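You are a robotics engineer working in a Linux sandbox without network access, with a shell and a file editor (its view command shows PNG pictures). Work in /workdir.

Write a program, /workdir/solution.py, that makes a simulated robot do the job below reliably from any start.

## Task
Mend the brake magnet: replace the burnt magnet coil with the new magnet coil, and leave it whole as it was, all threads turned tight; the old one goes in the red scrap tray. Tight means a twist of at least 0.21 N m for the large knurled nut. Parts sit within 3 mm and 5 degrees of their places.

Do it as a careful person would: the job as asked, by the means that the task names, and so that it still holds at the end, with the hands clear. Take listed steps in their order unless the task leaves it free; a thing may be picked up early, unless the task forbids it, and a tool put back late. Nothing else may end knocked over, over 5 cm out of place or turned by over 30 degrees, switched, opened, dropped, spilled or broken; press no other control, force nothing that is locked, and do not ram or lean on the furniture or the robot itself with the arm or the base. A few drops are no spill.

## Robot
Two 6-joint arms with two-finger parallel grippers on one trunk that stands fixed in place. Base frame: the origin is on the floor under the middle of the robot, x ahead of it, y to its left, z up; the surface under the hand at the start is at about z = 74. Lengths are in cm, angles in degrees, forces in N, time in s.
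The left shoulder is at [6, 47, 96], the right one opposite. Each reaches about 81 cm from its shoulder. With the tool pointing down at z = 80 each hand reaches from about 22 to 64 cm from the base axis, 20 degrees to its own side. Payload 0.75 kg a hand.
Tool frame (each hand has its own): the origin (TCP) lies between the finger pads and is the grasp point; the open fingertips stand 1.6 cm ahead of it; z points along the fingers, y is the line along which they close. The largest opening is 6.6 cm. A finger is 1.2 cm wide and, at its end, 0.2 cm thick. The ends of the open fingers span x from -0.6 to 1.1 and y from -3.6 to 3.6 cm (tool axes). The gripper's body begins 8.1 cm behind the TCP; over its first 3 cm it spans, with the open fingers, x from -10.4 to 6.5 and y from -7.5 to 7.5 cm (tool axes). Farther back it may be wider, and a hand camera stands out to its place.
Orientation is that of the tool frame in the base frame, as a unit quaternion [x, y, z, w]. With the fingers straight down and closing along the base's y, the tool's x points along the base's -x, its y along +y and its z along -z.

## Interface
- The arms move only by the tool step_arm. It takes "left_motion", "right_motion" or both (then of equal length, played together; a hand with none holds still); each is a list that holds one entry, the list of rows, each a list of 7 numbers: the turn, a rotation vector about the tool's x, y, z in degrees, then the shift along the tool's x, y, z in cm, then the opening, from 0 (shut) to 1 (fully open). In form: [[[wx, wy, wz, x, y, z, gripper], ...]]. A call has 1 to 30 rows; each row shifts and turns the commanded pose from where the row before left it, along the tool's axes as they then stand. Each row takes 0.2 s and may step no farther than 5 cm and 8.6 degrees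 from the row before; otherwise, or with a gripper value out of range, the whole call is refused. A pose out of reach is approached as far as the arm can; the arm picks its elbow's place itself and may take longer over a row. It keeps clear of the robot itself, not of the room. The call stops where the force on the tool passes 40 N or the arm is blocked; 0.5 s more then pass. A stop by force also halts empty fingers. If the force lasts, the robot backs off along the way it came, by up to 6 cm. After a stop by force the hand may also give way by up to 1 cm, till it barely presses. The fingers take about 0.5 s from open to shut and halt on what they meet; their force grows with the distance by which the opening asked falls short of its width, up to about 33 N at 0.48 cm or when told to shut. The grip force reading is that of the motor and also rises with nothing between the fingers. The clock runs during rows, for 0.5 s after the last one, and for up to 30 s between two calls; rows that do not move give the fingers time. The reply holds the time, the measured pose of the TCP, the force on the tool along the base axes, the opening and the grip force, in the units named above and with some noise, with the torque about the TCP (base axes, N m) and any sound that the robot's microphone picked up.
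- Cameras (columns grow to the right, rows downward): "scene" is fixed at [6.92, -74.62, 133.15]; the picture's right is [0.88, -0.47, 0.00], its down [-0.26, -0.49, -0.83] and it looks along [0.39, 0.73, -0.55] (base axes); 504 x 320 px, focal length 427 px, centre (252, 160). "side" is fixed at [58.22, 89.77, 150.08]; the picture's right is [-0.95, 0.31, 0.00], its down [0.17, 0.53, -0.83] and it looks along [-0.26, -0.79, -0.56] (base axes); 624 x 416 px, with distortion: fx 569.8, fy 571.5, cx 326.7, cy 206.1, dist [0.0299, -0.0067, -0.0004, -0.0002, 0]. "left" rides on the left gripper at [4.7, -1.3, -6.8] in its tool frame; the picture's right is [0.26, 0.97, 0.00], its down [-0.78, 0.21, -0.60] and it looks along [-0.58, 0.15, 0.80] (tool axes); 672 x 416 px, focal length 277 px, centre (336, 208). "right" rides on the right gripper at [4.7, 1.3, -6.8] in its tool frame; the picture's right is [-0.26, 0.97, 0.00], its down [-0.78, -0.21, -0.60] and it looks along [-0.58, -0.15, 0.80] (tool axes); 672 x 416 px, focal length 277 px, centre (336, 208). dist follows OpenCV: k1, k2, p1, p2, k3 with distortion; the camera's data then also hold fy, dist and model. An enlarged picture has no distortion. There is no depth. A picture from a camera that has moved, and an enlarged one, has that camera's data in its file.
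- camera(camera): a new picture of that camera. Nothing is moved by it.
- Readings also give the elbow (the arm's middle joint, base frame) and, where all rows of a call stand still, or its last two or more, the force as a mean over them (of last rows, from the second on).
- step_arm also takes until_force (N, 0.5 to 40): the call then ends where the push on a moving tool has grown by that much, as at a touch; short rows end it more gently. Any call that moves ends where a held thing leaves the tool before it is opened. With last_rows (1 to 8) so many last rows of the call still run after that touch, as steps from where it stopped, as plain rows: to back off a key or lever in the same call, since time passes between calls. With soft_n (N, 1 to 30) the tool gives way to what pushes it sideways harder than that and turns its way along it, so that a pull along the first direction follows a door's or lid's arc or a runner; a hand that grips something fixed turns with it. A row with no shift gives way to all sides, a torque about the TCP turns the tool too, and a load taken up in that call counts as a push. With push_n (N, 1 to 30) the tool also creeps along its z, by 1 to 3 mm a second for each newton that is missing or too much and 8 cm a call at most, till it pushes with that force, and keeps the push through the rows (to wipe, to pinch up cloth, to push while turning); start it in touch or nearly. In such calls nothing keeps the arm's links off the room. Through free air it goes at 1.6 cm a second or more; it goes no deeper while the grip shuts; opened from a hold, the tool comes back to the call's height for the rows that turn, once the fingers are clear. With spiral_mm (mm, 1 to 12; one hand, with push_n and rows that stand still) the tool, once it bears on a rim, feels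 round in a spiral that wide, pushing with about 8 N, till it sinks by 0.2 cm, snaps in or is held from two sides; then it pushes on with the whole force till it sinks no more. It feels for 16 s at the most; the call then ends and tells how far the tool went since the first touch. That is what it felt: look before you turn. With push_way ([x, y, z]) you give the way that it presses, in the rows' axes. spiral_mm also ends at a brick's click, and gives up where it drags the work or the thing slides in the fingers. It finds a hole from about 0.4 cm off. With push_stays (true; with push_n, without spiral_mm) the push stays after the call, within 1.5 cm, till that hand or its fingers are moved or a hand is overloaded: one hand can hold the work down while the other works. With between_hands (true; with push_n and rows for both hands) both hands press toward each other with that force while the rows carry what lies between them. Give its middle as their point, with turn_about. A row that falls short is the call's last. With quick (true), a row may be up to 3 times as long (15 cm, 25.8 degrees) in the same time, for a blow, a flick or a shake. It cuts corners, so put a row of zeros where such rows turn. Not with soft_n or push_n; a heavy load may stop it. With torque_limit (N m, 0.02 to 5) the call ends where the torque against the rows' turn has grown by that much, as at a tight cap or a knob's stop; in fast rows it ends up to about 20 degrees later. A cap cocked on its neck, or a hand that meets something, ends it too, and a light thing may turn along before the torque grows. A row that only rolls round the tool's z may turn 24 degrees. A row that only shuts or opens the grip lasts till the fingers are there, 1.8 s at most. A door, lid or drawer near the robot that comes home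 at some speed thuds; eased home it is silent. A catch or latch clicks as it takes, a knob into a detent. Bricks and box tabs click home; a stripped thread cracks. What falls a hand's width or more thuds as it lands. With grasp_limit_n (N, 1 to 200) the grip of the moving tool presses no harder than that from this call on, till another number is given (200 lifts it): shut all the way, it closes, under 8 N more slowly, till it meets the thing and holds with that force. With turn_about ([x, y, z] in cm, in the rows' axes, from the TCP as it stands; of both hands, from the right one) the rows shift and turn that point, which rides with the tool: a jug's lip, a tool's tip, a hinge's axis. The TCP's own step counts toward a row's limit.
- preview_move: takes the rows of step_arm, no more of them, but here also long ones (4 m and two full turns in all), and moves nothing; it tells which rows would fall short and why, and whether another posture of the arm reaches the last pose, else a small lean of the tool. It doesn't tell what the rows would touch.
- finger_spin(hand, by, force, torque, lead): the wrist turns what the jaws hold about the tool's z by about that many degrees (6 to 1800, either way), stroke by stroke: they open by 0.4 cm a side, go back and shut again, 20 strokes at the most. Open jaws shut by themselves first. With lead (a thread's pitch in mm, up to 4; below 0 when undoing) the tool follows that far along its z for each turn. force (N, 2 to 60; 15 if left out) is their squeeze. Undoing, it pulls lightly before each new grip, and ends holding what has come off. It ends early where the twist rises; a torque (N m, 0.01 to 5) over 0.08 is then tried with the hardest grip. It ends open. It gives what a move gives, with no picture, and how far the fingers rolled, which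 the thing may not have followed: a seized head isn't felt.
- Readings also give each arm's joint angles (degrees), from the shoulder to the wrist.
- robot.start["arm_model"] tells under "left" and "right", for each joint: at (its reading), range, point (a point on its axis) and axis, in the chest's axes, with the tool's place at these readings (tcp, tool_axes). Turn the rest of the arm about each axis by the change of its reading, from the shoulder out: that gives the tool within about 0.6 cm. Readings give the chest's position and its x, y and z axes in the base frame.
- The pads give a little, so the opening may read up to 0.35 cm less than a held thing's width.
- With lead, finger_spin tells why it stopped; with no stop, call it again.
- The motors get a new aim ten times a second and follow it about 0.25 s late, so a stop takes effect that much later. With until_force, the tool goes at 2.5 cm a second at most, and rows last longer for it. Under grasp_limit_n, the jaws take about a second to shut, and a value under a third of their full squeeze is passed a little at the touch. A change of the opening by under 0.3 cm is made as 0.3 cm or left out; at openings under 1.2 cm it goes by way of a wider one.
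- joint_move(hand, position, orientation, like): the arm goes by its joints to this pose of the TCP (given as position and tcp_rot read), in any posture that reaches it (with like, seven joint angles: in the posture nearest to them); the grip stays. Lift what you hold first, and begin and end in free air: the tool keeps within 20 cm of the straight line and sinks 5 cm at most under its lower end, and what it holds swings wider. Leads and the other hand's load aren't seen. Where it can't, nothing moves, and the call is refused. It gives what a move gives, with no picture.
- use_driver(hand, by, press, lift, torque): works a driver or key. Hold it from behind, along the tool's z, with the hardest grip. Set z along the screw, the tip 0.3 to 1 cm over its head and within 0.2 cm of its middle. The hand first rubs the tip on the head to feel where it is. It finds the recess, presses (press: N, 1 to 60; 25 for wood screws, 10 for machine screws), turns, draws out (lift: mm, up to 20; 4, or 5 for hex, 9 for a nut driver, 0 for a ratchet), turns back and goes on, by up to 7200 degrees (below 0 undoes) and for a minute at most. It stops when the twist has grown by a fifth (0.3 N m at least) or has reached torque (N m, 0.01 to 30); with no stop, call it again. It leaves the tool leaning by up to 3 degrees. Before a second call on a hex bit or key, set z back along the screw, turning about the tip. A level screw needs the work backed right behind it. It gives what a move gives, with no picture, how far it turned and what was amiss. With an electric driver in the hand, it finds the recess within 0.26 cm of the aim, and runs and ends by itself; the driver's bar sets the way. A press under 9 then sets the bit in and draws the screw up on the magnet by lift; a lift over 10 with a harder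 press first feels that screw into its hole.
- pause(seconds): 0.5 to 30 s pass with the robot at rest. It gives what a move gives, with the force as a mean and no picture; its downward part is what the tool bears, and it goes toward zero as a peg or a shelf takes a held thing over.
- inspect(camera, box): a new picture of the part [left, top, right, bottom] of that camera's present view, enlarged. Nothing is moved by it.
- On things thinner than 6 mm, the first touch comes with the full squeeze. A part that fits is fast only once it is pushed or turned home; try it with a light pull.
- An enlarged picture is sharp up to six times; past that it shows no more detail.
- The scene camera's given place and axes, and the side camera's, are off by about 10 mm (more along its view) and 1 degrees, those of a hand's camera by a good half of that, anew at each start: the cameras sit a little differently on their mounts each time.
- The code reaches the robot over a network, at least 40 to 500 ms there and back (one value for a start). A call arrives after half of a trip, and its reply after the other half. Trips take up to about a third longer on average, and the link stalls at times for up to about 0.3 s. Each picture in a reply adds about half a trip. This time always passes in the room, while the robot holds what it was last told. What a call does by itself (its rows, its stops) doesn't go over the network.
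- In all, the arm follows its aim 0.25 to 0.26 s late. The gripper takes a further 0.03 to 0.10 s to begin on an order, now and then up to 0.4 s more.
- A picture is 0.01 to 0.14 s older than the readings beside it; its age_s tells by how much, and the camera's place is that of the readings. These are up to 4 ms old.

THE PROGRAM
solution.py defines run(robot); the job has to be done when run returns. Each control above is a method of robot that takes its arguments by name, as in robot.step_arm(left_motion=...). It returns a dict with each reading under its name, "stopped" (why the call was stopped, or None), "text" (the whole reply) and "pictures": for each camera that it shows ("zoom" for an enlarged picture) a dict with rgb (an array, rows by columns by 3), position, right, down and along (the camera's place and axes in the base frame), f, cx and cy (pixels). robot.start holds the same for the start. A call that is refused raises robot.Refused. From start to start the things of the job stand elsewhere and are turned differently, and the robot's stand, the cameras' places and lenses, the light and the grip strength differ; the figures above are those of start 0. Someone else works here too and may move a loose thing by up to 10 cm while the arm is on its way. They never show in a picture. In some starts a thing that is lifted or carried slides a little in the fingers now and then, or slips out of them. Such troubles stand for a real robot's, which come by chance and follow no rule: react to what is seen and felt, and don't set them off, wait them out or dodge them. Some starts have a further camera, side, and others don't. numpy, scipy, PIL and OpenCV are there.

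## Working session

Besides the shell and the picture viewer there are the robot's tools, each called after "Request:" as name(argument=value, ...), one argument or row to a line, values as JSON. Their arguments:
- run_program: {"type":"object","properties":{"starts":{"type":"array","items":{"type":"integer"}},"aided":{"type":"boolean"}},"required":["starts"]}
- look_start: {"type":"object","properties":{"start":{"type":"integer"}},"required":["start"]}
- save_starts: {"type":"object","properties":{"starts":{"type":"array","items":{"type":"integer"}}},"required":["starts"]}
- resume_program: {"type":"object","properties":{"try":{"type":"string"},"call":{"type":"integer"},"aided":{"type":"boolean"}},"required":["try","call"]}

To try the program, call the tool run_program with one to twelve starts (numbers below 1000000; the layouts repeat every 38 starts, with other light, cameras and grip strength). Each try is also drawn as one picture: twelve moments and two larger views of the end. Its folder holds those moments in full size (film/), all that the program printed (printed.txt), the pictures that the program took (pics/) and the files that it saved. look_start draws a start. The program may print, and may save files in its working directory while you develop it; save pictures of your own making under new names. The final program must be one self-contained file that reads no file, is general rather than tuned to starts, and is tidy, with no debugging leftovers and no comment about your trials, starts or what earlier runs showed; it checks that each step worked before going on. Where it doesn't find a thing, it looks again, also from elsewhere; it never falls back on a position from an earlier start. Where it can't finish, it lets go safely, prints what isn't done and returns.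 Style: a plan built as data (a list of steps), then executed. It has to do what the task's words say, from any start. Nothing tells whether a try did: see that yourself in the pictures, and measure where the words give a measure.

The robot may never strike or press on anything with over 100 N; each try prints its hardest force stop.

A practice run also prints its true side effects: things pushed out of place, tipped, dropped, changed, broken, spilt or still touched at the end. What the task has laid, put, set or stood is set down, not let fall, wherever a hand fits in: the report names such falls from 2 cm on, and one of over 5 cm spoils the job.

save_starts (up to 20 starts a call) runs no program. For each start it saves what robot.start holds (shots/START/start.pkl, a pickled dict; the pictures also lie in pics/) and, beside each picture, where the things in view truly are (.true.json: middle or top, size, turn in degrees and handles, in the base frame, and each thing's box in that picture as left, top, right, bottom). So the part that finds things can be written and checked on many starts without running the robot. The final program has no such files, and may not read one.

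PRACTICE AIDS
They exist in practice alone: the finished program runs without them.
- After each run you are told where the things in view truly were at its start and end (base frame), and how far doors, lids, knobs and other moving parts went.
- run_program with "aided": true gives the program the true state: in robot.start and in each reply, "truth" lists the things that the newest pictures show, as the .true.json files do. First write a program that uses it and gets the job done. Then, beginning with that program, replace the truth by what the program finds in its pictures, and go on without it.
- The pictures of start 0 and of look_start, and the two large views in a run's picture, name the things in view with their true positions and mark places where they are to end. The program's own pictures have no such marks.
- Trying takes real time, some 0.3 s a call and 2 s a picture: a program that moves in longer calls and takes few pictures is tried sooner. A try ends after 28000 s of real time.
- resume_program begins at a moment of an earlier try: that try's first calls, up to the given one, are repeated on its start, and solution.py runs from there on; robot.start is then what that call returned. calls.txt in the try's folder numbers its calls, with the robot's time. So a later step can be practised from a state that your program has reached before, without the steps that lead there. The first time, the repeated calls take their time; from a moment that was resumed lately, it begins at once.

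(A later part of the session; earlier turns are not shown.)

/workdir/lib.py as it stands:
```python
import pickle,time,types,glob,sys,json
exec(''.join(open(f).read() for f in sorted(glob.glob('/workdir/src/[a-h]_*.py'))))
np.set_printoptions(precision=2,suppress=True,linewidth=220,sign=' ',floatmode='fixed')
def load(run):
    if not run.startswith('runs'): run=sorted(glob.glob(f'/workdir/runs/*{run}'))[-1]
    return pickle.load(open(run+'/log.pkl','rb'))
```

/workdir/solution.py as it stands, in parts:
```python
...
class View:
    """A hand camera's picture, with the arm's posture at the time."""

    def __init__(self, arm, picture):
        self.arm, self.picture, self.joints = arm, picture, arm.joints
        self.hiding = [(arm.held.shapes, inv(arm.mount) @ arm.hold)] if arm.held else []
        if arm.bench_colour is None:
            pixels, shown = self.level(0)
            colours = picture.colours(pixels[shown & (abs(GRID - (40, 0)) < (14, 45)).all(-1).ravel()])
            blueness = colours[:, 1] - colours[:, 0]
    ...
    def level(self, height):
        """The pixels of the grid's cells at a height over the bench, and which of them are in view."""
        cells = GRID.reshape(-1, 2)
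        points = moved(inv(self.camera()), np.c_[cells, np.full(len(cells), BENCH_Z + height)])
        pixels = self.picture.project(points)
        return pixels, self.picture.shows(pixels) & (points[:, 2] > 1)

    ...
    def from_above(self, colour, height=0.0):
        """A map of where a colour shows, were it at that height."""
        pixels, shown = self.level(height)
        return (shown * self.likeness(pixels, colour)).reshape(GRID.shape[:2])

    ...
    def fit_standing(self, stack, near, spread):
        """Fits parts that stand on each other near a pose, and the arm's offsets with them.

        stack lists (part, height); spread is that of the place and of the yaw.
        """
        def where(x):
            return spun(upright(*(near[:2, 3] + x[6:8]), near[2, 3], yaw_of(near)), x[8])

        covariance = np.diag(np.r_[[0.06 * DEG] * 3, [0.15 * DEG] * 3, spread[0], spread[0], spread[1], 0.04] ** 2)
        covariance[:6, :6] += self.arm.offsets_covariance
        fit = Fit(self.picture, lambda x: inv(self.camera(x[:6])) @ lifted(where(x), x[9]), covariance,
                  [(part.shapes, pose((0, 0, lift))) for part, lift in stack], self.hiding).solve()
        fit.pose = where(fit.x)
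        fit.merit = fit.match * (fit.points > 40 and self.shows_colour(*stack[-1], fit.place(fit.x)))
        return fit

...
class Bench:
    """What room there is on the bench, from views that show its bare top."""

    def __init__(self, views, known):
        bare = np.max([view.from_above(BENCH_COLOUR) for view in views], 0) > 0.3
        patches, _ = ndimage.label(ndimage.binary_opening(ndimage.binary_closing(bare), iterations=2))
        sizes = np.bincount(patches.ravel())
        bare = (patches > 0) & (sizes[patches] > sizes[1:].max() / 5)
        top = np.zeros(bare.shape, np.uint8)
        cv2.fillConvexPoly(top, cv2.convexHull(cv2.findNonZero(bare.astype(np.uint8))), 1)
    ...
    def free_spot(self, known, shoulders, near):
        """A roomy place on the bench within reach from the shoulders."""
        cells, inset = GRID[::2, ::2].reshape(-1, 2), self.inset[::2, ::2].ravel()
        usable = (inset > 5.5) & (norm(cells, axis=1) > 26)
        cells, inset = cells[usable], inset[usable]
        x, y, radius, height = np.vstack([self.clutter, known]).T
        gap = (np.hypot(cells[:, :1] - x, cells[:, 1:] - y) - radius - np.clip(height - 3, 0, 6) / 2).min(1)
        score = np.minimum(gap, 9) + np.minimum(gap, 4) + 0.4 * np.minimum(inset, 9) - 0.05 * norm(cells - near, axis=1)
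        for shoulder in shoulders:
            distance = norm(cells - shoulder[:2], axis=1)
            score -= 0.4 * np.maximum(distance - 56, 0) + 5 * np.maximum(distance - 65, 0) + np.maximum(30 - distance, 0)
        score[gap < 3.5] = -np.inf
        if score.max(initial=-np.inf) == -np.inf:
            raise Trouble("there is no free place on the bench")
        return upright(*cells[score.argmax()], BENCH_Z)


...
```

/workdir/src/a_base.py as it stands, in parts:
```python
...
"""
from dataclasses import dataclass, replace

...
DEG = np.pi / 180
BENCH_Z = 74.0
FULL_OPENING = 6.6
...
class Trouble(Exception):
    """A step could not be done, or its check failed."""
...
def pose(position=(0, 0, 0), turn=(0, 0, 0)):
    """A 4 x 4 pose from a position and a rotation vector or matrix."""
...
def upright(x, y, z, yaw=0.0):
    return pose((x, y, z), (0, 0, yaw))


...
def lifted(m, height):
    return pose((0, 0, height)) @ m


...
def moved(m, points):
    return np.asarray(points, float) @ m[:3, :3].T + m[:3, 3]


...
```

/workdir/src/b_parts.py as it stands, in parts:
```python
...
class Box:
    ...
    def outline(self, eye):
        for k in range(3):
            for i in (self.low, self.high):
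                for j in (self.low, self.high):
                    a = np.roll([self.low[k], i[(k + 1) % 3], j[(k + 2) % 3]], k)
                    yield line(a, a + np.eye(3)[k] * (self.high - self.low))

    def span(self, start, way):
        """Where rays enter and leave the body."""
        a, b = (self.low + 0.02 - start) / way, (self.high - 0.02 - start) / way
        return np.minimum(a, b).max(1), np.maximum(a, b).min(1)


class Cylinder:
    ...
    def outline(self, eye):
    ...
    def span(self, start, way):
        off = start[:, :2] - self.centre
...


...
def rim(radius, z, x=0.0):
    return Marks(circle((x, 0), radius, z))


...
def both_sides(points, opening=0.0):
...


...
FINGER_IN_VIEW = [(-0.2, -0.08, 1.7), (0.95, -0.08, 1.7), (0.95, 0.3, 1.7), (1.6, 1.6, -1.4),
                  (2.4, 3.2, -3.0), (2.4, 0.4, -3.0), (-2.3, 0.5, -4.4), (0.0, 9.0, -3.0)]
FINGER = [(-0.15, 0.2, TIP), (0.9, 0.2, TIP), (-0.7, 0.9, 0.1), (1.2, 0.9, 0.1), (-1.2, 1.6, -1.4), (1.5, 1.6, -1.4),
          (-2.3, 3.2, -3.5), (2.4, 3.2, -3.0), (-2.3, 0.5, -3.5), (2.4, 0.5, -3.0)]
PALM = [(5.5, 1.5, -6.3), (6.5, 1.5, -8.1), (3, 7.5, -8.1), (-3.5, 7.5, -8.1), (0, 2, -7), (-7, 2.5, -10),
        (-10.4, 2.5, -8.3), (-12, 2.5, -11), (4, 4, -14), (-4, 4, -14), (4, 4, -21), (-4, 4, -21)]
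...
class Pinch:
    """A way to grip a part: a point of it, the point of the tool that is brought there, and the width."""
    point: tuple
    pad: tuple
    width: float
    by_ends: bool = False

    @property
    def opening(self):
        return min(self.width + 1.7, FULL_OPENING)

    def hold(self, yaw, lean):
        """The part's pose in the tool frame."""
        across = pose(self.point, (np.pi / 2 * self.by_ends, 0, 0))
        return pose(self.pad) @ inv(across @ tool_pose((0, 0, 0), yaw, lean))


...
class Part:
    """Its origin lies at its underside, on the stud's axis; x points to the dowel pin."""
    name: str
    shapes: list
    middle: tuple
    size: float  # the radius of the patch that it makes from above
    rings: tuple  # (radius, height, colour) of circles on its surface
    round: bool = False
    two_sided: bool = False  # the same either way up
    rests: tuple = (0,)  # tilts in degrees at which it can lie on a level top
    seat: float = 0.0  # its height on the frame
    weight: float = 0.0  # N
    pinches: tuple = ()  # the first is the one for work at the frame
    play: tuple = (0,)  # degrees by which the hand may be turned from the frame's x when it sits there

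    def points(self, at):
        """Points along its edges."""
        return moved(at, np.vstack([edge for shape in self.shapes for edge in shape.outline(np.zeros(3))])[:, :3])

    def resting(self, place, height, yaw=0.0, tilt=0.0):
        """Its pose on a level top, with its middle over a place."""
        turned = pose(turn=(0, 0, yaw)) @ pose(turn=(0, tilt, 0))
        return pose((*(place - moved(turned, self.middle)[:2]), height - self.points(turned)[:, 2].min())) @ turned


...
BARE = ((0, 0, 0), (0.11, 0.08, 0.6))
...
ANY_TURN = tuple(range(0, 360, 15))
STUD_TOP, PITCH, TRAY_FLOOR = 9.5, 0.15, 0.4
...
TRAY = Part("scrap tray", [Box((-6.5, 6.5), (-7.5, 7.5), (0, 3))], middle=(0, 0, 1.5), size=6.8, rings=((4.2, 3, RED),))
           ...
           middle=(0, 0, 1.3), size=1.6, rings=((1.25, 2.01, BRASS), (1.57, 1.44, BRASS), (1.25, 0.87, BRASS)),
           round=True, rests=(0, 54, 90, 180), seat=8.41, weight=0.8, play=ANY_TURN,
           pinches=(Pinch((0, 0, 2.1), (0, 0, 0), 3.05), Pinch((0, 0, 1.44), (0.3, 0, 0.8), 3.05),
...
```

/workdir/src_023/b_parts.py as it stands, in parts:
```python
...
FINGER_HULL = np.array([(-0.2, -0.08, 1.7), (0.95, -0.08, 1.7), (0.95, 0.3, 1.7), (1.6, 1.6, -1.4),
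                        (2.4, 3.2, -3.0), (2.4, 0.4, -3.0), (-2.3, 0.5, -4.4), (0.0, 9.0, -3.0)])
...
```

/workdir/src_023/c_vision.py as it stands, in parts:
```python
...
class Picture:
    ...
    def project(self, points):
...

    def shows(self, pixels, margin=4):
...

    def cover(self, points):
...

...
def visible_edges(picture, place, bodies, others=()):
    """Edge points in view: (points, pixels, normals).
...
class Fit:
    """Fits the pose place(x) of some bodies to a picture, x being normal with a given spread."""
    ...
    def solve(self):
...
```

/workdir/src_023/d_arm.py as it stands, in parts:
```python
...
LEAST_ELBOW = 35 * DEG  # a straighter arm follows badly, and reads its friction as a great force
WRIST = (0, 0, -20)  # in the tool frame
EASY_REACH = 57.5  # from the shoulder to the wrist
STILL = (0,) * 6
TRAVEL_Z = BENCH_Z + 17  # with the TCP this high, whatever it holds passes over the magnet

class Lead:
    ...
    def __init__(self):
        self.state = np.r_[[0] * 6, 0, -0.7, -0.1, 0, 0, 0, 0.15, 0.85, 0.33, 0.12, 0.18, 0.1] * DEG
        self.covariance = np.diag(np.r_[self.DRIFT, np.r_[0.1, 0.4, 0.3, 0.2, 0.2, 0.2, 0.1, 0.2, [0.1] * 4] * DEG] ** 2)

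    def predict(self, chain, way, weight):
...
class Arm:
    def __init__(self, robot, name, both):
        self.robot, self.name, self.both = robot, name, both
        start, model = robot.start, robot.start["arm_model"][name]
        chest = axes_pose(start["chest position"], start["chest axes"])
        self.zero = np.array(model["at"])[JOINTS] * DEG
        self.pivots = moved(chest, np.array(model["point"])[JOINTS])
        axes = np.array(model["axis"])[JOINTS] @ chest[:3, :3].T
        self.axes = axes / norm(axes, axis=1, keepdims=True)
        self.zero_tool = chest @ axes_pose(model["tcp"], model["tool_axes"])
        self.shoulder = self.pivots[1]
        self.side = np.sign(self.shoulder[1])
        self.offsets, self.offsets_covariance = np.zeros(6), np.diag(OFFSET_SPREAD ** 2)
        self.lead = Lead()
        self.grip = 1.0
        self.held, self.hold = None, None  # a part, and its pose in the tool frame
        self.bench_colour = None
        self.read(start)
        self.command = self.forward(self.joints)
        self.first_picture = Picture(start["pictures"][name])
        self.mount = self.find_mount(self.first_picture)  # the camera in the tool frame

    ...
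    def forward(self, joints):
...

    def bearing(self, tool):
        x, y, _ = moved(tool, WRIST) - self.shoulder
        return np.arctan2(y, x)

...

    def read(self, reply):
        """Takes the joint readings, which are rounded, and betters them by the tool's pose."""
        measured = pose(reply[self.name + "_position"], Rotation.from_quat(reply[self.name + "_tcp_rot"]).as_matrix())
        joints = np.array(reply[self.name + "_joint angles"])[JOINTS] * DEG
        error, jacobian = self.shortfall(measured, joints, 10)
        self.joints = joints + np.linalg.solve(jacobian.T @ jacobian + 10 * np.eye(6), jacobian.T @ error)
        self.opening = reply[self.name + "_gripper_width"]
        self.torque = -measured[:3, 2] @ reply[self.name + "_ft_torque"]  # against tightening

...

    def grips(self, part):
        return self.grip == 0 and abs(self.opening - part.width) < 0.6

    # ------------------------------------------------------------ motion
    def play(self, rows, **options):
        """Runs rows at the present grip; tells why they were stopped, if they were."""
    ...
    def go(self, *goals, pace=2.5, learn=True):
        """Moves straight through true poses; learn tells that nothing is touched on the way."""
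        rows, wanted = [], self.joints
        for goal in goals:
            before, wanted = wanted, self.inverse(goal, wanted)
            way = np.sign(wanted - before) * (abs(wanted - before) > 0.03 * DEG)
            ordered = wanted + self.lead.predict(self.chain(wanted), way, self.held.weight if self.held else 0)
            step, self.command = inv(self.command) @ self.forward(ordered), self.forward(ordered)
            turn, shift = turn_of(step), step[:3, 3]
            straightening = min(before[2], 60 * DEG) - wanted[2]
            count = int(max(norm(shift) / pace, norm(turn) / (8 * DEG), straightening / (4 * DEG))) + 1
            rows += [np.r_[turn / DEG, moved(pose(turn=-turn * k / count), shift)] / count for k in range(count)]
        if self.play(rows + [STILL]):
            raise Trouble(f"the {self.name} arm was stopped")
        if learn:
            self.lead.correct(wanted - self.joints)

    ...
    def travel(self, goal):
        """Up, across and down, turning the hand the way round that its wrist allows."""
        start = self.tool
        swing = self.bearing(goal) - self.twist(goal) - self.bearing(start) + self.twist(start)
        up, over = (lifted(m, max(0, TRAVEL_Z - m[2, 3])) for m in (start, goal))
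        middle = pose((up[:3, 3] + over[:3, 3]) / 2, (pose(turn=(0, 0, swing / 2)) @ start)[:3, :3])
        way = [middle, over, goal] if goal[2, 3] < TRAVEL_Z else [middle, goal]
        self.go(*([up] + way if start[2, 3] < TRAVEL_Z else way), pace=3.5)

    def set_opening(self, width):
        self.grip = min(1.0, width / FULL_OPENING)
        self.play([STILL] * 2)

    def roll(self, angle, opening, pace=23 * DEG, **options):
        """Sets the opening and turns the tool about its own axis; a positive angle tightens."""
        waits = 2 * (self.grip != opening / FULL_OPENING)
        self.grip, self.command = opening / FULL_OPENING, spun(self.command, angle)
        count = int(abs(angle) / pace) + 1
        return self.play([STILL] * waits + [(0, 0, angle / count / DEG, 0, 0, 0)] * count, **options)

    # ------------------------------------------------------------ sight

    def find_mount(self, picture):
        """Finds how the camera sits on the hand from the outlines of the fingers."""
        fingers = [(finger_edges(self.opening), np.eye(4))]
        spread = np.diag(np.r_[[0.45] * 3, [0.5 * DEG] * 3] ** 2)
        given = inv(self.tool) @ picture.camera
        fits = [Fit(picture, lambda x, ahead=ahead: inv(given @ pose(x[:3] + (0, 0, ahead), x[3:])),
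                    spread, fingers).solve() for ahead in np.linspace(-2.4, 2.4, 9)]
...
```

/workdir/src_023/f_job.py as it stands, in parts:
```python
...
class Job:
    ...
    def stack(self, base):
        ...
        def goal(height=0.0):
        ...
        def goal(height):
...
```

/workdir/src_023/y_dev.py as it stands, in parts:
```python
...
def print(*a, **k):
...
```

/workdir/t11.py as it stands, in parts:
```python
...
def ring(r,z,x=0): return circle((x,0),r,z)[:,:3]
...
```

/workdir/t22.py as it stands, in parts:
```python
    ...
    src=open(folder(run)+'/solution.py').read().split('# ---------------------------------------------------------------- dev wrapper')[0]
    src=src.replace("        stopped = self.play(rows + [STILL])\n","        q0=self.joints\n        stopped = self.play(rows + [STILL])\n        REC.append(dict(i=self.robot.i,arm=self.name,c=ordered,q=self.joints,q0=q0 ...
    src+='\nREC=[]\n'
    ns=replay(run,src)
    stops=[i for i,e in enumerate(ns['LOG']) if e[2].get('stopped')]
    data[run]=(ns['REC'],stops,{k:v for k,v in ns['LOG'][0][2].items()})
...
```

View /workdir/start0/pics/000_side.png

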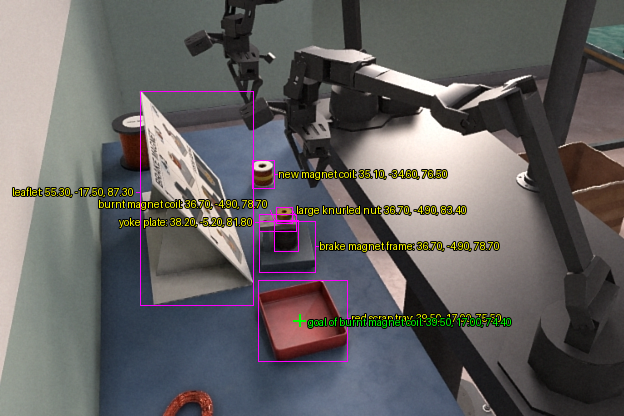

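```bash
cd /workdir && cat pr.sh; cat t26.py t27.py; ls runs/023_start6 runs/023_start6/pics | head -30; cut -c1-170 runs/023_start6/printed.txt | head -90
```

```text
#!/bin/bash
# pr.sh run_start from to : printed lines whose call number is in range
awk -v lo=${2:-0} -v hi=${3:-99999} '{ if (match($0,/^[0-9]+@/)) n=substr($0,1,RLENGTH-1)+0; else if (match($0,/^   \[[0-9]+/)) n=substr($0,5,RLENGTH-4)+0; if ($0 ~ /^ *$/) exit; if (n>=lo && n<=hi) print }' /workdir/runs/$1/printed.txt | grep -v "\]  \['stops so far" | cut -c1-${4:-190}
# true offsets of an arm, from the true frame pose, with a wide prior
from rp import *
np.set_printoptions(precision=2,suppress=True,linewidth=200)
run=sys.argv[1]
ns=replay(run,upto=12);globals().update({k:v for k,v in ns.items() if k not in('run','print')})
T=ns['ROBOT'].truth
t=T['brake magnet frame'];at=upright(*t['centre'][:2],74,(t['yaw']+90)*DEG)
ims=[]
for i,a,v in LOOKS:
    v.arm.offsets=np.zeros(6)
    stack=[(FRAME,0),(BURNT_COIL,2.2),(PLATE,7.38),(NUT,8.41)]
    bodies=[(p.shapes,at@pose((0,0,h))) for p,h in stack]
    t=T['red scrap tray'];bodies.append((TRAY.shapes,upright(*t['centre'][:2],74,(t['yaw']+90)*DEG)))
    t=T['new magnet coil'];bodies.append((NEW_COIL.shapes,upright(*t['centre'][:2],74,0)))
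    im=draw(ns,v.picture,inv(v.camera()),bodies,col=(255,0,255),text=f'{i} {a.name}')
    best=None
    for k in range(12):
        o=np.random.normal(size=6)*OFFSET_SPREAD*1.3
        f=Fit(v.picture,lambda x,o=o:inv(v.camera(x+o)),np.diag(OFFSET_SPREAD**2),bodies).solve()
        if best is None or f.match>best[0].match: best=f,o
    f,o=best;print(i,a.name,round(f.match,2),(f.x+o)/DEG,'tool shift',a.forward(v.joints+f.x+o)[:3,3]-a.forward(v.joints)[:3,3],turn_of(a.forward(v.joints+f.x+o)@inv(a.forward(v.joints)))/DEG)
    ims.append(draw(ns,v.picture,f.place(f.x),bodies,im=im))
mont(ims,2,'v/a.png',1)
# offsets of both arms for all saved starts, from the start pictures and the truth
from lib import *
from multiprocessing import Pool
cv2.setNumThreads(1)
def first_view(a):
    p=a.first_picture
    for side in (-1, 1): p.cover(moved(inv(a.mount), (FINGER_HULL + (0, a.opening / 2, 0)) * (1, side, 1)))
    return View(a,p)
def truth(S,h):
    return {t['name']:t for t in json.load(open(f'shots/{S}/pics/000_{h}.true.json'))['things']}
def tp(t): return upright(*t['centre'][:2],74,(t['yaw']+90)*DEG)
def one(a):
    S,h=a
    st=pickle.load(open(f'shots/{S}/start.pkl','rb'));R=types.SimpleNamespace(start=st)
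    a=Arm(R,h,[]);v=first_view(a);T=truth(S,h);bodies=[]
    if 'brake magnet frame' in T: bodies+=[(p.shapes,tp(T['brake magnet frame'])@pose((0,0,p.seat))) for p in (FRAME,BURNT_COIL,PLATE,NUT)]
    for n,p in(('red scrap tray',TRAY),('new magnet coil',NEW_COIL)):
        if n in T: bodies.append((p.shapes,tp(T[n])))
    best=None;rng=np.random.default_rng(1)
    if not bodies: return S,h,0,0,np.zeros(6),np.zeros(3)
    for k in range(10):
        o=rng.normal(size=6)*OFFSET_SPREAD*1.3*(k>0)
        f=Fit(v.picture,lambda x,o=o:inv(v.camera(x+o)),np.diag(OFFSET_SPREAD**2),bodies).solve()
        if f.points>150 and(best is None or f.match>best[0].match): best=f,o
        if best and best[0].match>.6: break
    if not best: return S,h,0,0,np.zeros(6),np.zeros(3)
    f,o=best
    f=Fit(v.picture,lambda x,o=f.x+o:inv(v.camera(x)),np.diag(OFFSET_SPREAD**2),bodies);f.refine(np.linalg.solve(f.root,best[0].x+o))
    return S,h,f.match,f.points,f.x/DEG,turn_of(a.forward(v.joints+f.x)@inv(a.forward(v.joints)))/DEG
if __name__=='__main__':
    with Pool(2) as p: out=p.map(one,[(S,h) for S in range(38) for h in('left','right')])
    pickle.dump(out,open('d27.pkl','wb'))
    good=[o for o in out if o[2]>.5]
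    print(len(good),'rms',np.sqrt(np.mean([o[4]**2 for o in good],0)),'turn rms',np.sqrt(np.mean([o[5]**2 for o in good],0)))
    print(np.sort([norm(o[5]) for o in good]).round(1))
    print([(o[0],o[1][0],round(float(o[2]),2),o[3]) for o in out if o[2]<=.5])
runs/023_start6:
calls.txt
film
film.png
log.pkl
pics
printed.txt
solution.py

runs/023_start6/pics:
000_left.json
000_left.png
000_right.json
000_right.png
000_scene.json
000_scene.png
000_side.json
000_side.png
003_left.json
003_left.png
005_right.json
005_right.png
007_left.json
007_left.png
011_right.json
011_right.png
014_right.json
014_right.png
017_right.json
017_right.png
9@15 spot magnet frame True [ 38.49 -18.56] 40.4 T[38.0, -18.2, 78.7] -53.0 0
11@20 spot magnet frame True [ 38.04 -18.45] 36.9 T[38.0, -18.2, 78.7] -53.0 0
11@20 confirm magnet frame l 0 m0.00/0.00/0 [ 37.92 -18.37] 37.5 T[38.0, -18.2, 78.7] -53.0 0
11@20 spot scrap tray True [ 44.55  22.21] -178.9 T[44.5, 22.0, 75.5] -90.0 0
11@20 confirm scrap tray r 0 m0.00/0.00/0 [ 43.83  22.43] -178.8 T[44.5, 22.0, 75.5] -90.0 0
11@20 spot new coil True [ 53.3  -10.24] -0.0 T[52.9, -10.3, 76.5] 170.0 0
11@20 confirm new coil l 0 m0.00/0.00/0 [ 53.24 -10.25] -0.0 T[52.9, -10.3, 76.5] 170.0 0
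11@20 confirm new coil r 0 m0.00/0.00/0 [ 53.24 -10.25] -0.0 T[52.9, -10.3, 76.5] 170.0 0
11@20 confirm new coil l 0 m0.00/0.00/0 [ 53.24 -10.25] -0.0 T[52.9, -10.3, 76.5] 170.0 0
Done: look over the bench
11@20 plan ===== knurled nut > bench right lean 0 turn 0 [ 49. -32.]
13@31 confirm magnet frame r 1 m0.78/0.78/800 [ 38.14 -18.36] 37.4 T[38.0, -18.2, 78.7] -53.0 0
15@33 confirm magnet frame r 1 m0.74/0.74/640 [ 38.13 -18.36] 37.3 T[38.0, -18.2, 78.7] -53.0 0
21@48 settle 0.15 miss [-0.05 -0.06 -0.24]
39@106 comes_off True z 86.68
43@116 check_hold m0.54/0.54/82 [ 0.17  0.01  2.05] [-0.17  0.01  0.05] [-0.03  0.   -0.  ] rel [  0.31 -17.25   3.41] tilt 0.4 yaw -67.4 T[48.7, -31.7, 78.4] 28.0 1
45@119 lower True to 0.00 rel [  0.39 -17.36  -0.  ] tilt 0.2 yaw -67.7
48@123 confirm knurled nut r 1 m0.65/0.65/106 [ 48.96 -31.94] -30.3 T[48.8, -31.7, 75.0] 27.0 0
Done: take off the nut
48@123 plan ===== yoke plate > bench right lean 7 turn 0 [ 38. -36.]
50@128 confirm magnet frame r 1 m0.77/0.77/654 [ 38.13 -18.28] 37.0 T[38.0, -18.2, 78.7] -53.0 0
52@129 confirm magnet frame r 1 m0.72/0.72/567 [ 38.12 -18.26] 36.9 T[38.0, -18.2, 78.7] -53.0 0
57@138 check_hold m0.61/0.61/203 [ 1.38 -0.01  1.76] [ 0.04 -0.01  0.03] [ 0.11 -0.41  0.08] rel [-10.63 -13.79   3.61] tilt 0.7 yaw 8.1 T[38.8, -34.5, 78.1] -45.0 1
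59@141 lower True to 0.00 rel [-10.59 -14.07  -0.02] tilt 0.2 yaw 8.0
62@144 confirm yoke plate r 1 m0.69/0.69/234 [ 38.08 -35.89] 44.8 T[39.0, -34.7, 74.5] -45.0 0
Done: take off the yoke plate
62@144 plan ===== burnt coil > bench right lean 7 turn 0 [ 39.   1.]
64@148 confirm magnet frame r 1 m0.67/0.67/620 [ 38.18 -18.23] 37.4 T[38.0, -18.2, 78.7] -53.0 0
66@150 confirm magnet frame r 1 m0.64/0.64/528 [ 38.17 -18.26] 37.0 T[38.0, -18.2, 78.7] -53.0 0
71@160 check_hold m0.54/0.54/206 [ 0.55  0.01  4.19] [-0.04  0.01  0.08] [-0.17 -1.44 -0.  ] rel [ 12.43  14.7    3.65] tilt 1.5 yaw 83.2 T[39.1, 1.0, 80.0] 30.0 1
73@163 lower True to 0.00 rel [ 12.36  14.76   0.17] tilt 0.2 yaw 83.2
76@166 confirm burnt coil r 1 m0.59/0.59/231 [ 39.13   0.86] 120.2 T[39.0, 1.0, 76.5] 30.0 0
76@166 plan ===== burnt coil > scrap tray left lean 0 turn 150 
79@175 confirm burnt coil l 1 m0.82/0.82/203 [ 38.75   0.69] 120.2 T[39.0, 1.0, 76.5] 30.0 0
81@177 confirm burnt coil l 1 m0.60/0.60/189 [ 38.78   0.64] 120.2 T[39.0, 1.0, 76.5] 30.0 0
86@184 settle 0.5 miss [-0.14  0.12 -0.62]
88@187 check_hold m0.64/0.64/187 [-0.11 -0.    4.3 ] [ 0.11 -0.    0.  ] [ 0.27 -0.79  0.  ] rel [ 28.73  29.43  10.88] tilt 1.3 yaw -65.8 T[43.4, 23.0, 87.2] 91.0 1
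88@187 confirm scrap tray l 1 m0.89/0.89/98 [ 44.48  21.65] -178.3 T[44.5, 22.0, 75.5] -90.0 0
90@190 check_hold m0.53/0.53/188 [-0.09 -0.01  4.26] [-0.02 -0.01  0.04] [-0.06  0.08  0.  ] rel [ 28.94  27.95   4.16] tilt 0.5 yaw -65.4 T[44.5, 21.9, 80.4] 91.0 1
92@192 lower True to 0.40 rel [ 29.02  27.9    0.64] tilt 0.5 yaw -65.1
95@195 confirm burnt coil l 1 m0.65/0.65/188 [ 44.47  21.48] -28.1 T[44.5, 21.9, 76.9] 91.0 0
Done: put the burnt coil in the scrap tray
95@195 plan ===== new coil > magnet frame right lean 14 turn 0 
98@202 confirm new coil r 1 m0.78/0.78/242 [ 53.   -10.44] -0.0 T[52.9, -10.3, 76.5] 170.0 0
100@204 confirm new coil r 1 m0.55/0.55/244 [ 53.03 -10.41] -0.0 T[52.9, -10.3, 76.5] 170.0 0
105@212 check_hold m0.63/0.63/206 [ 1.09  0.01  4.13] [-0.06  0.01  0.03] [ 0.23 -0.08  0.  ] rel [-1.43  0.17 13.46] tilt 0.5 yaw -0.3 T[36.8, -18.9, 89.9] -153.0 0
105@212 confirm magnet frame r 1 m0.90/0.90/142 [ 38.15 -18.27] 36.8 T[38.0, -18.2, 78.7] -53.0 0
108@214 check_hold m0.57/0.57/204 [ 1.04  0.02  4.15] [ 0.05  0.01 -0.01] [-0.41 -1.97 -0.01] rel [ 0.21 -0.03 10.49] tilt 2.2 yaw -0.3 T[38.1, -18.2, 86.9] -153.0 0
108@214 confirm magnet frame r 1 m0.77/0.77/153 [ 38.15 -18.29] 36.8 T[38.0, -18.2, 78.7] -53.0 0
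110@217 settle 0.05 miss [-0.03 -0.02 -0.  ]
111@218 lower True to 9.15 rel [-0.04  0.01  8.9 ] tilt 0.3 yaw -0.1
112@220 lower True to 7.41 rel [ 0.01  0.04  7.22] tilt 0.2 yaw -0.0
113@221 lower True to 5.67 rel [-0.01  0.04  5.52] tilt 0.1 yaw 0.1
114@222 lower True to 3.94 rel [ 0.02  0.03  3.74] tilt 0.1 yaw 0.1
115@224 lower True to 2.20 rel [ 0.06  0.04  2.19] tilt 0.3 yaw 0.2
118@227 confirm magnet frame r 1 m0.55/0.55/507 [ 38.25 -18.22] 37.0 T[38.0, -18.2, 78.7] -53.0 0
118@227 check_seat m0.76/0.76/236 [ 0.    0.01  0.09] [-0.03 -0.19 -0.  ] T[38.0, -18.2, 78.7] -153.0 0
Done: fit the new coil
118@227 plan ===== yoke plate > magnet frame right lean 7 turn 0 
120@230 confirm yoke plate r 1 m1.00/1.00/231 [ 38.07 -35.95] 45.0 T[39.0, -34.7, 74.5] -45.0 0
122@232 confirm yoke plate r 1 m0.63/0.63/234 [ 38.   -35.94] 44.9 T[39.0, -34.7, 74.5] -45.0 0
128@241 check_hold m0.96/0.96/201 [ 1.51  0.01  1.89] [-0.07  0.01 -0.12] [-0.03  0.05 -0.14] rel [-1.67  0.21 12.93] tilt 0.2 yaw -0.0 T[37.9, -18.0, 87.4] -53.0 0
128@241 confirm magnet frame r 1 m0.81/0.81/303 [ 38.19 -18.32] 37.0 T[38.0, -18.2, 78.7] -53.0 0
130@242 check_hold m0.80/0.80/201 [ 1.51  0.01  1.88] [-0.    0.    0.01] [-0.04  0.15 -0.05] rel [-0.09  0.04 10.49] tilt 0.5 yaw -0.3 T[39.2, -17.3, 84.9] -53.0 1
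130@242 confirm magnet frame r 1 m0.74/0.74/254 [ 38.12 -18.3 ] 37.0 T[38.0, -18.2, 78.7] -53.0 0
134@247 settle 0.05 miss [-0.   -0.04 -0.05]
135@248 lower True to 9.15 rel [ 0.06  0.01  9.01] tilt 0.3 yaw 0.1
136@249 lower True to 8.27 rel [ 0.02  0.02  8.03] tilt 0.3 yaw 0.1
137@250 lower True to 7.38 rel [ 0.08  0.    7.45] tilt 0.2 yaw 0.1
140@254 confirm magnet frame r 1 m0.62/0.62/560 [ 38.15 -18.21] 36.9 T[38.0, -18.2, 78.7] -53.0 0
140@254 check_seat m0.75/0.75/234 [-0.02  0.01  0.09] [-0.12  0.14 -0.04] T[39.2, -17.3, 81.8] -53.0 0
Done: refit the yoke plate
140@254 plan ===== knurled nut > magnet frame right lean 0 turn 0 
142@258 confirm knurled nut r 1 m0.83/0.83/107 [ 48.98 -31.77] -30.3 T[48.8, -31.7, 75.0] 27.0 0
144@260 confirm knurled nut r 1 m0.63/0.63/106 [ 48.97 -31.79] -30.3 T[48.8, -31.7, 75.0] 27.0 0
   [147 step_arm t=265.1] stopped in row 6 (right hand): the held thing left the tool; the commanded pose is now the []
Trying again, because the right arm was stopped
151@270 spot knurled nut True [ 49.64 -30.68] 0.0 T[49.6, -30.7, 75.0] 42.0 0
151@270 plan ===== knurled nut > magnet frame right lean 0 turn 330 
153@272 confirm knurled nut r 1 m0.84/0.84/107 [ 49.67 -30.69] 0.0 T[49.6, -30.7, 75.0] 42.0 0
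155@274 confirm knurled nut r 1 m0.66/0.66/106 [ 49.68 -30.72] 0.0 T[49.6, -30.7, 75.0] 42.0 0
160@282 check_hold m0.91/0.91/75 [-0.08  0.01  2.26] [ 0.08  0.01 -0.16] [ 0.02 -0.6   0.  ] rel [-1.53  0.19 13.33] tilt 0.9 yaw -0.1 T[36.7, -19.0, 88.3] 109.0 1
160@282 confirm magnet frame r 1 m0.76/0.76/483 [ 38.07 -18.28] 36.9 T[38.0, -18.2, 78.7] -53.0 0
164@287 check_hold m0.68/0.68/74 [-0.02  0.    2.41] [-0.06 -0.   -0.16] [ 0.16  2.91 -0.  ] rel [  0.18   0.03  10.01] tilt 2.9 yaw 160.2 T[38.0, -18.1, 85.0] -91.0 4
164@287 confirm magnet frame r 1 m0.68/0.68/329 [ 38.1  -18.23] 37.1 T[38.0, -18.2, 78.7] -53.0 0
170@294 settle 0.05 miss [ 0.05 -0.05 -0.  ]
174@300 comes_off False z 85.66
186@344 settle 0.15 miss [-0.13 -0.06  0.23]
   [192 step_arm t=365.0] stopped in row 5 (right hand): the torque grew by the amount asked; the commanded pose is  []
196@369 screw_on True twists [ 0.02 -0.09  0.03 -0.17  0.4  -0.17 -0.37]
```

```bash
cd /workdir && python3 - <<'E'
import pickle,numpy as np
np.set_printoptions(precision=2,suppress=True,linewidth=200)
st=pickle.load(open('shots/0/start.pkl','rb'))
for h in('left','right'):
    m=st['arm_model'][h]
    for k in m: print(h,k,np.array(m[k]).round(2).tolist())
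E
for s in 11 17 18 25 34; do echo == $s; grep -a -E "Trying|Stopped|left the tool" runs/023_start$s/printed.txt | cut -c1-130 | head -8; done
```

```text
left at [55.09, 30.96, 0.0, 58.23, 0.06, 91.92, 54.77]
left range [[-175.0, 175.0], [-104.0, 70.0], [0.0, 0.0], [2.0, 178.0], [-175.0, 175.0], [-105.0, 126.0], [-175.0, 175.0]]
left point [[6.0, 47.0, -4.8], [6.0, 47.0, 0.0], [6.0, 47.0, 0.0], [17.76, 30.16, 22.66], [29.2, 13.76, 22.95], [34.92, 5.56, 23.09], [34.8, 5.72, 12.62]]
left axis [[0.0, 0.0, -1.0], [0.82, 0.57, 0.0], [0.0, 0.0, 0.0], [0.82, 0.57, 0.0], [-0.57, 0.82, -0.01], [0.82, 0.57, -0.0], [0.01, -0.02, 1.0]]
== 11
Trying again, because the fingers do not get round the nut
Trying again, because the nut is not in the fingers
Trying again, because the magnet frame is not where it was
Trying again, because the magnet frame is nowhere to be seen
Trying again, because the magnet frame is nowhere to be seen
Stopped, because the knurled nut did not get to its place. Not done: take off the nut; take off the yoke plate; put the burnt coil
Trying again, because the fingers do not get round the nut
Trying again, because the nut is not in the fingers
== 17
Trying again, because the nut is not in the fingers
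Trying again, because the magnet frame is nowhere to be seen
Trying again, because the magnet frame is nowhere to be seen
Trying again, because the magnet frame is nowhere to be seen
Trying again, because the magnet frame is nowhere to be seen
Trying again, because the magnet frame is nowhere to be seen
Trying again, because the magnet frame is nowhere to be seen
Trying again, because the magnet frame is nowhere to be seen
== 18
Stopped, because the burnt coil did not get to its place. Not done: put the burnt coil in the scrap tray; fit the new coil; refit 
Stopped, because the burnt coil did not get to its place. Not done: put the burnt coil in the scrap tray; fit the new coil; refit 
== 25
   [68 step_arm t=168.9] stopped in row 8 (left hand): the held thing left the tool; the commanded pose is now the  []
Trying again, because the nut is not in the fingers
   [132 step_arm t=302.2] stopped in row 9 (left hand): the held thing left the tool; the commanded pose is now the  []
Trying again, because the left arm was stopped
Trying again, because the burnt coil is not where it was
Trying again, because the burnt coil is nowhere to be seen
Trying again, because the burnt coil is nowhere to be seen
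Trying again, because the burnt coil is not where it was
== 34
   [60 step_arm t=141.4] stopped in row 3 (right hand): the held thing left the tool; the commanded pose is now the []
Trying again, because the right arm was stopped
   [72 step_arm t=164.1] stopped in row 4 (right hand): the held thing left the tool; the commanded pose is now the []
Trying again, because the right arm was stopped
   [60 step_arm t=141.4] stopped in row 3 (right hand): the held thing left the tool; the commanded pose is now the []
Trying again, because the right arm was stopped
   [72 step_arm t=164.1] stopped in row 4 (right hand): the held thing left the tool; the commanded pose is now the []
Trying again, because the right arm was stoppedTraceback (most recent call last):
  File "<stdin>", line 6, in <module>
numpy._core._exceptions._UFuncOutputCastingError: Cannot cast ufunc 'multiply' output from dtype('float64') to dtype('bool') with casting rule 'same_kind'
```

```bash
cd /workdir && python3 - <<'E'
import re
p='src/d_arm.py';s=open(p).read()
def sub(a,b):
    global s
    assert s.count(a)==1,(a,s.count(a))
    s=s.replace(a,b)
sub('''WRIST = (0, 0, -20)  # in the tool frame
''','''WRIST = (0, 0, -20)  # in the tool frame
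STRAIGHT = Rotation.from_euler("y", np.pi / 2)  # the tool in the forearm's frame, with the wrist at rest
''')
sub('''        self.covariance = np.diag(np.r_[self.DRIFT, np.r_[0.1, 0.4, 0.3, 0.2, 0.2, 0.2, 0.1, 0.2, [0.1] * 4] * DEG] ** 2)
''','''        spread = np.r_[0.1, 0.4, 0.3, 0.2, 0.2, 0.2, 0.1, 0.2, 0.1, 0.1, 0.1, 0.1] * DEG
        self.covariance = np.diag(np.r_[self.DRIFT, spread] ** 2)
''')
sub('''        self.held, self.hold = None, None  # a part, and its pose in the tool frame
''','''        self.held = self.pinch = self.hold = None  # a part, how it is gripped, and its pose in the tool frame
''')
sub(s[s.index('    def bearing(self, tool):'):s.index('    def read(self, reply):')],'''    def posture(self, tools):
        """The wrist's distance from the shoulder at some tool poses, and the angles that lead to the hand.

        These are the forearm's bearing and slope, and the wrist's roll, bend and twist.
        """
        reach = tools[..., :3, 3] + tools[..., :3, :3] @ WRIST - self.shoulder
        (x, y, z), stretch = reach.T, norm(reach, axis=-1)
        upper, fore = norm(np.diff(self.pivots[[1, 2, 4]], axis=0), axis=1)
        slope = np.arccos(np.minimum((fore ** 2 + stretch ** 2 - upper ** 2) / (2 * fore * stretch), 1))
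        forearm = np.stack([np.arctan2(y, x), slope - np.arcsin(z / stretch)], -1)
        wrist = Rotation.from_euler("ZY", forearm).inv() * Rotation.from_matrix(tools[..., :3, :3]) * STRAIGHT.inv()
        return stretch, np.concatenate([forearm, wrist.as_euler("XYX")], -1)

    def strain(self, tools, rise):
        """How ill some tool poses suit the arm, which has to rise from them too."""
        stretch, angles = self.posture(tools)
        roll, bend, twist = abs(angles.T[2:])
        stretch = np.maximum(stretch, self.posture(lifted(tools, rise))[0])
        lean = np.arccos(np.clip(-tools[:, 2, 2], -1, 1))
        barred = (roll > 75 * DEG) | (bend < 25 * DEG) | (bend > 120 * DEG) | (twist > MOST_TWIST)
        return (1.5 * np.maximum(stretch - EASY_REACH, 0) ** 2 + (lean / (12 * DEG)) ** 1.5 + twist / (60 * DEG)
                + BARRED * barred)

    def bearing(self, place):
        x, y = place[:2] - self.shoulder[:2]
        return np.arctan2(y, x)

    @property
    def twist(self):
        """How far the hand is rolled from facing away from the shoulder."""
        return self.posture(self.tool)[1][-1]

''')
sub('''STILL = (0,) * 6
''','''MOST_TWIST = 155 * DEG
BARRED = 100  # the effort that stands for a pose that can't be taken
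STILL = (0,) * 6
''')
sub('''        self.torque = -measured''','''        self.pull = -reply[self.name + "_force"][2]
        self.torque = -measured''')
sub('''    def grips(self, part):
        return self.grip == 0 and abs(self.opening - part.width) < 0.6
''','''    @property
    def loaded(self):
        """Whether what it took is still between the fingers."""
        return bool(self.held) and self.opening > self.pinch.width / 2

    def grips(self, pinch):
        return self.grip == 0 and abs(self.opening - pinch.width) < 0.6
''')
sub('''        if self.play(rows + [STILL]):
            raise Trouble(f"the {self.name} arm was stopped")
''','''        stopped = self.play(rows + [STILL])
        if stopped:
            raise Trouble(stopped.split(";")[0])
''')
sub(s[s.index('        start = self.tool\n        swing'):s.index('    def set_opening')],'''        start = self.tool
        up, over = (lifted(m, max(0, TRAVEL_Z - m[2, 3])) for m in (start, goal))
        angles = self.posture(np.array([up, over]))[1].mean(0)
        turn = Rotation.from_euler("ZY", angles[:2]) * Rotation.from_euler("XYX", angles[2:]) * STRAIGHT
        middle = pose((up[:3, 3] + over[:3, 3]) / 2, turn.as_matrix())
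        way = [middle, over, goal] if goal[2, 3] < TRAVEL_Z else [middle, goal]
        self.grip = 0.0 if self.held else 1.0
        self.go(*([up] + way if start[2, 3] < TRAVEL_Z else way), pace=3.5)

''')
sub(s[s.index('    def roll(self'):s.index('    # ------------------------------------------------------------ sight')],'''    def roll(self, angle, opening, rise=0.0, **options):
        """Sets the opening, backs off by rise and turns the tool about its own axis; a positive angle tightens."""
        rows = [STILL] * 2 * (self.grip != opening / FULL_OPENING) + [(0, 0, 0, 0, 0, -rise)] * (rise > 0)
        self.grip, self.command = opening / FULL_OPENING, self.command @ pose((0, 0, -rise), (0, 0, angle))
        count = int(abs(angle) / (23 * DEG)) + 1
        return self.play(rows + [(0, 0, angle / count / DEG, 0, 0, 0)] * count, **options)

''')
sub('''        for side in (-1, 1):
            picture.cover(moved(inv(self.mount), (FINGER_HULL + (0, self.opening / 2, 0)) * (1, side, 1)))
''','''        for finger in both_sides(FINGER_IN_VIEW, self.opening):
            picture.cover(moved(inv(self.mount), finger))
''')
open(p,'w').write(s)

p='src/b_parts.py';s=open(p).read()
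sub('''    play: tuple = (0,)  # degrees by which the hand may be turned from the frame's x when it sits there
''','''    play: tuple = (0,)  # degrees by which the hand may be turned from the frame's x when it sits there
    most_lean: float = 25 * DEG  # of the hand that draws it along the stud
''')
sub('''    def resting(self, place, height, yaw=0.0, tilt=0.0):
        """Its pose on a level top, with its middle over a place."""
        turned = pose(turn=(0, 0, yaw)) @ pose(turn=(0, tilt, 0))
        return pose((*(place - moved(turned, self.middle)[:2]), height - self.points(turned)[:, 2].min())) @ turned
''','''    def resting(self, tilt):
        """Its pose on a level top, with its middle over the top's origin; the tilt is in degrees."""
        tilted = pose(turn=(0, tilt * DEG, 0))
        return pose((-moved(tilted, self.middle)[0], 0, -self.points(tilted)[:, 2].min())) @ tilted
''')
sub("weight=0.8, play=ANY_TURN,","weight=0.8, play=ANY_TURN, most_lean=5 * DEG,")
open(p,'w').write(s)
E
cat > src/e_view.py <<'E'
# ---------------------------------------------------------------- finding things on the bench

CELL = 0.5
GRID = np.stack(np.mgrid[8:80:CELL, -60:60:CELL], -1)
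LEVELS = np.arange(0, 30, CELL)
SURE, LIKELY = 0.55, 0.4  # shares of a part's edges that must be found: anywhere, or where it is expected


class View:
    """A hand camera's picture, with the arm's posture at the time."""

    def __init__(self, arm, picture):
        self.arm, self.picture, self.joints = arm, picture, arm.joints
        self.hiding = [(arm.held.shapes, inv(arm.mount) @ arm.hold)] if arm.held else []
        if arm.bench_colour is None:
            pixels, shown = self.level(0)
            colours = picture.colours(pixels[shown & (abs(GRID - (40, 0)) < (14, 45)).all(-1).ravel()])
            blueness = colours[:, 1] - colours[:, 0]
            arm.bench_colour = np.median(colours[blueness > np.percentile(blueness, 90) - 0.15], 0)

    def camera(self, change=0):
        return self.arm.forward(self.joints + self.arm.offsets + change) @ self.arm.mount

    def along(self, point, z, change=0):
        """Where the line of sight to a point is at the height z, were the arm's offsets changed."""
        camera = self.camera(change)
        way = camera[:3, :3] @ moved(inv(self.camera()), point)
        return camera[:3, 3] + way * (z - camera[2, 3]) / way[2]

    def level(self, height):
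        """The pixels of the grid's cells at a height over the bench, and which of them are in view."""
        cells = GRID.reshape(-1, 2)
        points = moved(inv(self.camera()), np.c_[cells, np.full(len(cells), BENCH_Z + height)])
        pixels = self.picture.project(points)
        return pixels, self.picture.shows(pixels) & (points[:, 2] > 1)

    def likeness(self, pixels, colour):
        off = (self.picture.colours(pixels) - self.arm.bench_colour - colour[0]) / colour[1]
        return np.exp(-(off ** 2).sum(1) / 2)

    def from_above(self, colour, height=0.0):
        """A map of where a colour shows, were it at that height."""
        pixels, shown = self.level(height)
        return (shown * self.likeness(pixels, colour)).reshape(GRID.shape[:2])

    def leads(self, part, lift, weight=1.0):
        """Points where a patch of the part's colours and size shows: (score, point), the best three."""
        height = lift + part.middle[2]
        likeness = np.max([self.from_above(colour, height) for colour in {ring[2] for ring in part.rings}], 0)
        distance = np.hypot(*np.mgrid[-12:12.1:CELL, -12:12.1:CELL]) / part.size
        inside, around = (cv2.filter2D(likeness, -1, patch / patch.sum())
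                          for patch in (distance < 0.9, abs(distance - 1.55) < 0.25))
        score = inside * (1 - 0.8 * around) * weight
        peaks = (score == ndimage.maximum_filter(score, int(3 * part.size / CELL))) & (score > 0.08)
        return [(score[peaks][k], np.r_[GRID[peaks][k], BENCH_Z + height]) for k in np.argsort(-score[peaks])[:3]]

    def fit_placed(self, stack, near, spread, loose=False, others=(), fresh=False):
        """Fits parts that stand on each other near a pose, and the arm's offsets with them.

        stack lists (part, height). spread is that of the place and of the yaw, and with loose that of the
        height and the tilt too. A fresh pose was read from this very picture, so it follows the offsets.
        """
        def where(x):
            centre = self.along(middle, middle[2] + x[8], x[:6] * fresh) + (x[6], x[7], 0)
            return pose(centre, x[9:]) @ pose(-middle) @ near

        top, lift = stack[-1]
        middle = moved(near, np.add(top.middle, (0, 0, lift)))
        (shift, turn), (rise, tilt) = spread, spread if loose else (0.04, 0.05 * DEG)
        covariance = np.diag(np.r_[[0.06 * DEG] * 3, [0.15 * DEG] * 3, shift, shift, rise, tilt, tilt, turn] ** 2)
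        covariance[:6, :6] += self.arm.offsets_covariance
        others = self.hiding + [(part.shapes, inv(self.camera()) @ at) for part, at in others]
        fit = Fit(self.picture, lambda x: inv(self.camera(x[:6])) @ where(x), covariance,
                  [(part.shapes, pose((0, 0, height))) for part, height in stack], others).solve()
        fit.pose, fit.loose = where(fit.x * np.r_[[1] * 8, [loose] * 3, 1]), loose
        return self.judged(fit, stack[0][0])

    def fit_near(self, part, near, pivot, spread):
        """Fits a part near a pose in the camera's frame; spread is along and about the axes of the pivot."""
        fit = Fit(self.picture, lambda x: pivot @ pose(x[:3], x[3:]) @ inv(pivot) @ near,
                  np.diag(np.square(spread)), [(part.shapes, np.eye(4))]).solve()
        fit.pose = fit.place(fit.x)
        return self.judged(fit, part)

    def judged(self, fit, part):
        """Gives a fit its merit: the share of edges found, if enough are in view and the colours are right."""
        place = fit.place(fit.x)
        hiding = [(shapes, place @ at) for shapes, at in fit.bodies] + list(fit.others)
        likeness = np.concatenate([
            self.likeness(visible_edges(self.picture, place, [([rim(radius, z)], np.eye(4))], hiding)[1], colour)
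            for radius, z, colour in part.rings])
        coloured = len(likeness) < 8 or np.percentile(likeness, 65) > 0.15
        fit.merit = fit.match * min(1, fit.points / 60) * coloured
        return fit

    def search(self, stack, point, tops, others=()):
        """The best fit of a stack of parts on the line of sight to a point, however it lies.

        tops lists what it may lie on: (height over the bench, whether that and its tilt are uncertain).
        """
        (base, _), (top, lift) = stack[0], stack[-1]
        fits = []
        for (height, loose), tilt in product(tops, base.rests):
            for yaw in range(0, 1 if base.round and tilt % 180 == 0 else 360, 30):
                near = upright(0, 0, BENCH_Z + height, yaw * DEG) @ base.resting(tilt)
                middle = moved(near, np.add(top.middle, (0, 0, lift)))
                near = pose(self.along(point, middle[2]) - middle) @ near
                fits.append(self.fit_placed(stack, near, (0.6 + 0.2 * top.size, 10 * DEG), loose, others, fresh=True))
        return max(fits, key=lambda fit: fit.merit - 0.06 * fit.loose)

    def adopt(self, fit):
        """Takes over the arm's offsets from a fit of placed parts; returns their pose."""
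        self.arm.offsets, self.arm.offsets_covariance = self.arm.offsets + fit.x[:6], fit.covariance[:6, :6]
        return fit.pose


def relief(things):
    """A map of the heights over the bench of some things, given as (part, pose)."""
    above = np.c_[GRID.reshape(-1, 2), np.full(GRID.size // 2, BENCH_Z + 30)]
    heights = np.zeros(len(above))
    for part, at in things:
        start = moved(inv(at), above)
        way = np.tile(np.array([1e-4, 2e-4, -1]) @ at[:3, :3], (len(start), 1))
        for shape in part.shapes:
            with np.errstate(all="ignore"):
                enter, leave = shape.span(start, way)
            top = np.where(enter < leave, 30 - enter, 0)
            if part is TRAY:
                top[(abs(start[:, :2]) < shape.high[:2] - 0.8).all(1)] = TRAY_FLOOR
            heights = np.maximum(heights, top)
    return heights.reshape(GRID.shape[:2])


class Bench:
    """What room there is on the bench, from views that show its bare top."""

    def __init__(self, views, known):
        bare = np.max([view.from_above(BARE) for view in views], 0) > 0.3
        patches, _ = ndimage.label(ndimage.binary_opening(ndimage.binary_closing(bare), iterations=2))
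        sizes = np.bincount(patches.ravel())
        bare = (patches > 0) & (sizes[patches] > sizes[1:].max() / 5)
        top = np.zeros(bare.shape, np.uint8)
        cv2.fillConvexPoly(top, cv2.convexHull(cv2.findNonZero(bare.astype(np.uint8))), 1)
        self.inset = ndimage.distance_transform_edt(np.pad(top, 1), CELL)[1:-1, 1:-1]
        bare |= ndimage.distance_transform_edt(relief(known) == 0, CELL) < 2.5
        # Whatever else hides the top is taken to rise steeply from its outline.
        depth = ndimage.distance_transform_edt(~bare, CELL)
        self.clutter = (2 + 2.7 * depth) * (~bare & (self.inset > 2))
        self.chart(known)

    def chart(self, known):
        """Maps the heights, and the distance from anything in the space over the bench."""
        self.heights = np.maximum(self.clutter, relief(known))
        self.gaps = ndimage.distance_transform_edt(LEVELS >= self.heights[..., None], CELL)

    def cramp(self, tools, opening):
        """How much the open hand lacks of a fair gap to things, at some tool poses."""
        lack = 0
        for points, least, fair in ((both_sides(FINGER, opening), 0.1, 1.5), (both_sides(PALM), 1.2, 4)):
            points = points.reshape(-1, 3) @ tools[:, :3, :3].transpose(0, 2, 1) + tools[:, None, :3, 3]
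            cells = ((points - (*GRID[0, 0], BENCH_Z)) / CELL).T
            gap = ndimage.map_coordinates(self.gaps, cells, order=1, mode="nearest").min(0)
            over = (CELL * cells[2] - ndimage.map_coordinates(self.heights, cells[:2], order=0, mode="nearest")).min(0)
            lack = lack + 3 * np.maximum(fair - gap, 0) + (over < least) * (20 + 20 * np.minimum(least - over, 3))
        return lack

    def free_spot(self, arms, near):
        """A roomy place on the bench within reach of some arms."""
        gap = (self.gaps - 0.4 * LEVELS)[..., LEVELS <= 10].min(-1)
        score = np.minimum(gap, 9) + np.minimum(gap, 4) + 0.4 * np.minimum(self.inset, 9)
        score -= 0.05 * norm(GRID - near, axis=-1)
        for arm in arms:
            distance = norm(GRID - arm.shoulder[:2], axis=-1)
            score -= np.interp(distance, (0, 30, 56, 65, 165), (30, 0, 0, 3.6, 540))
        usable = (gap > 3.5) & (self.inset > 5.5) & (norm(GRID, axis=-1) > 26)
        if not usable.any():
            raise Trouble("there is no free place on the bench")
        return upright(*GRID[usable][score[usable].argmax()], BENCH_Z)


E
sed -i 's/^from dataclasses import dataclass, replace$/from contextlib import suppress\nfrom dataclasses import dataclass, replace\nfrom itertools import product/' src/a_base.py; head -16 src/a_base.py
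```

```text
"""Mend the brake magnet: nut off, yoke plate off, coils swapped, plate and nut back on.

The arm's readings are a few degrees off, so every grasp and every fit is steered by the hand
camera: edge models of the parts are fitted to its pictures, which also calibrates the arm.
Lengths are in cm and angles in radians unless a name or a call says degrees.
"""
from contextlib import suppress
from dataclasses import dataclass, replace
from itertools import product

import cv2
import numpy as np
from numpy.linalg import inv, norm
from scipy import ndimage
from scipy.spatial.transform import Rotation
```

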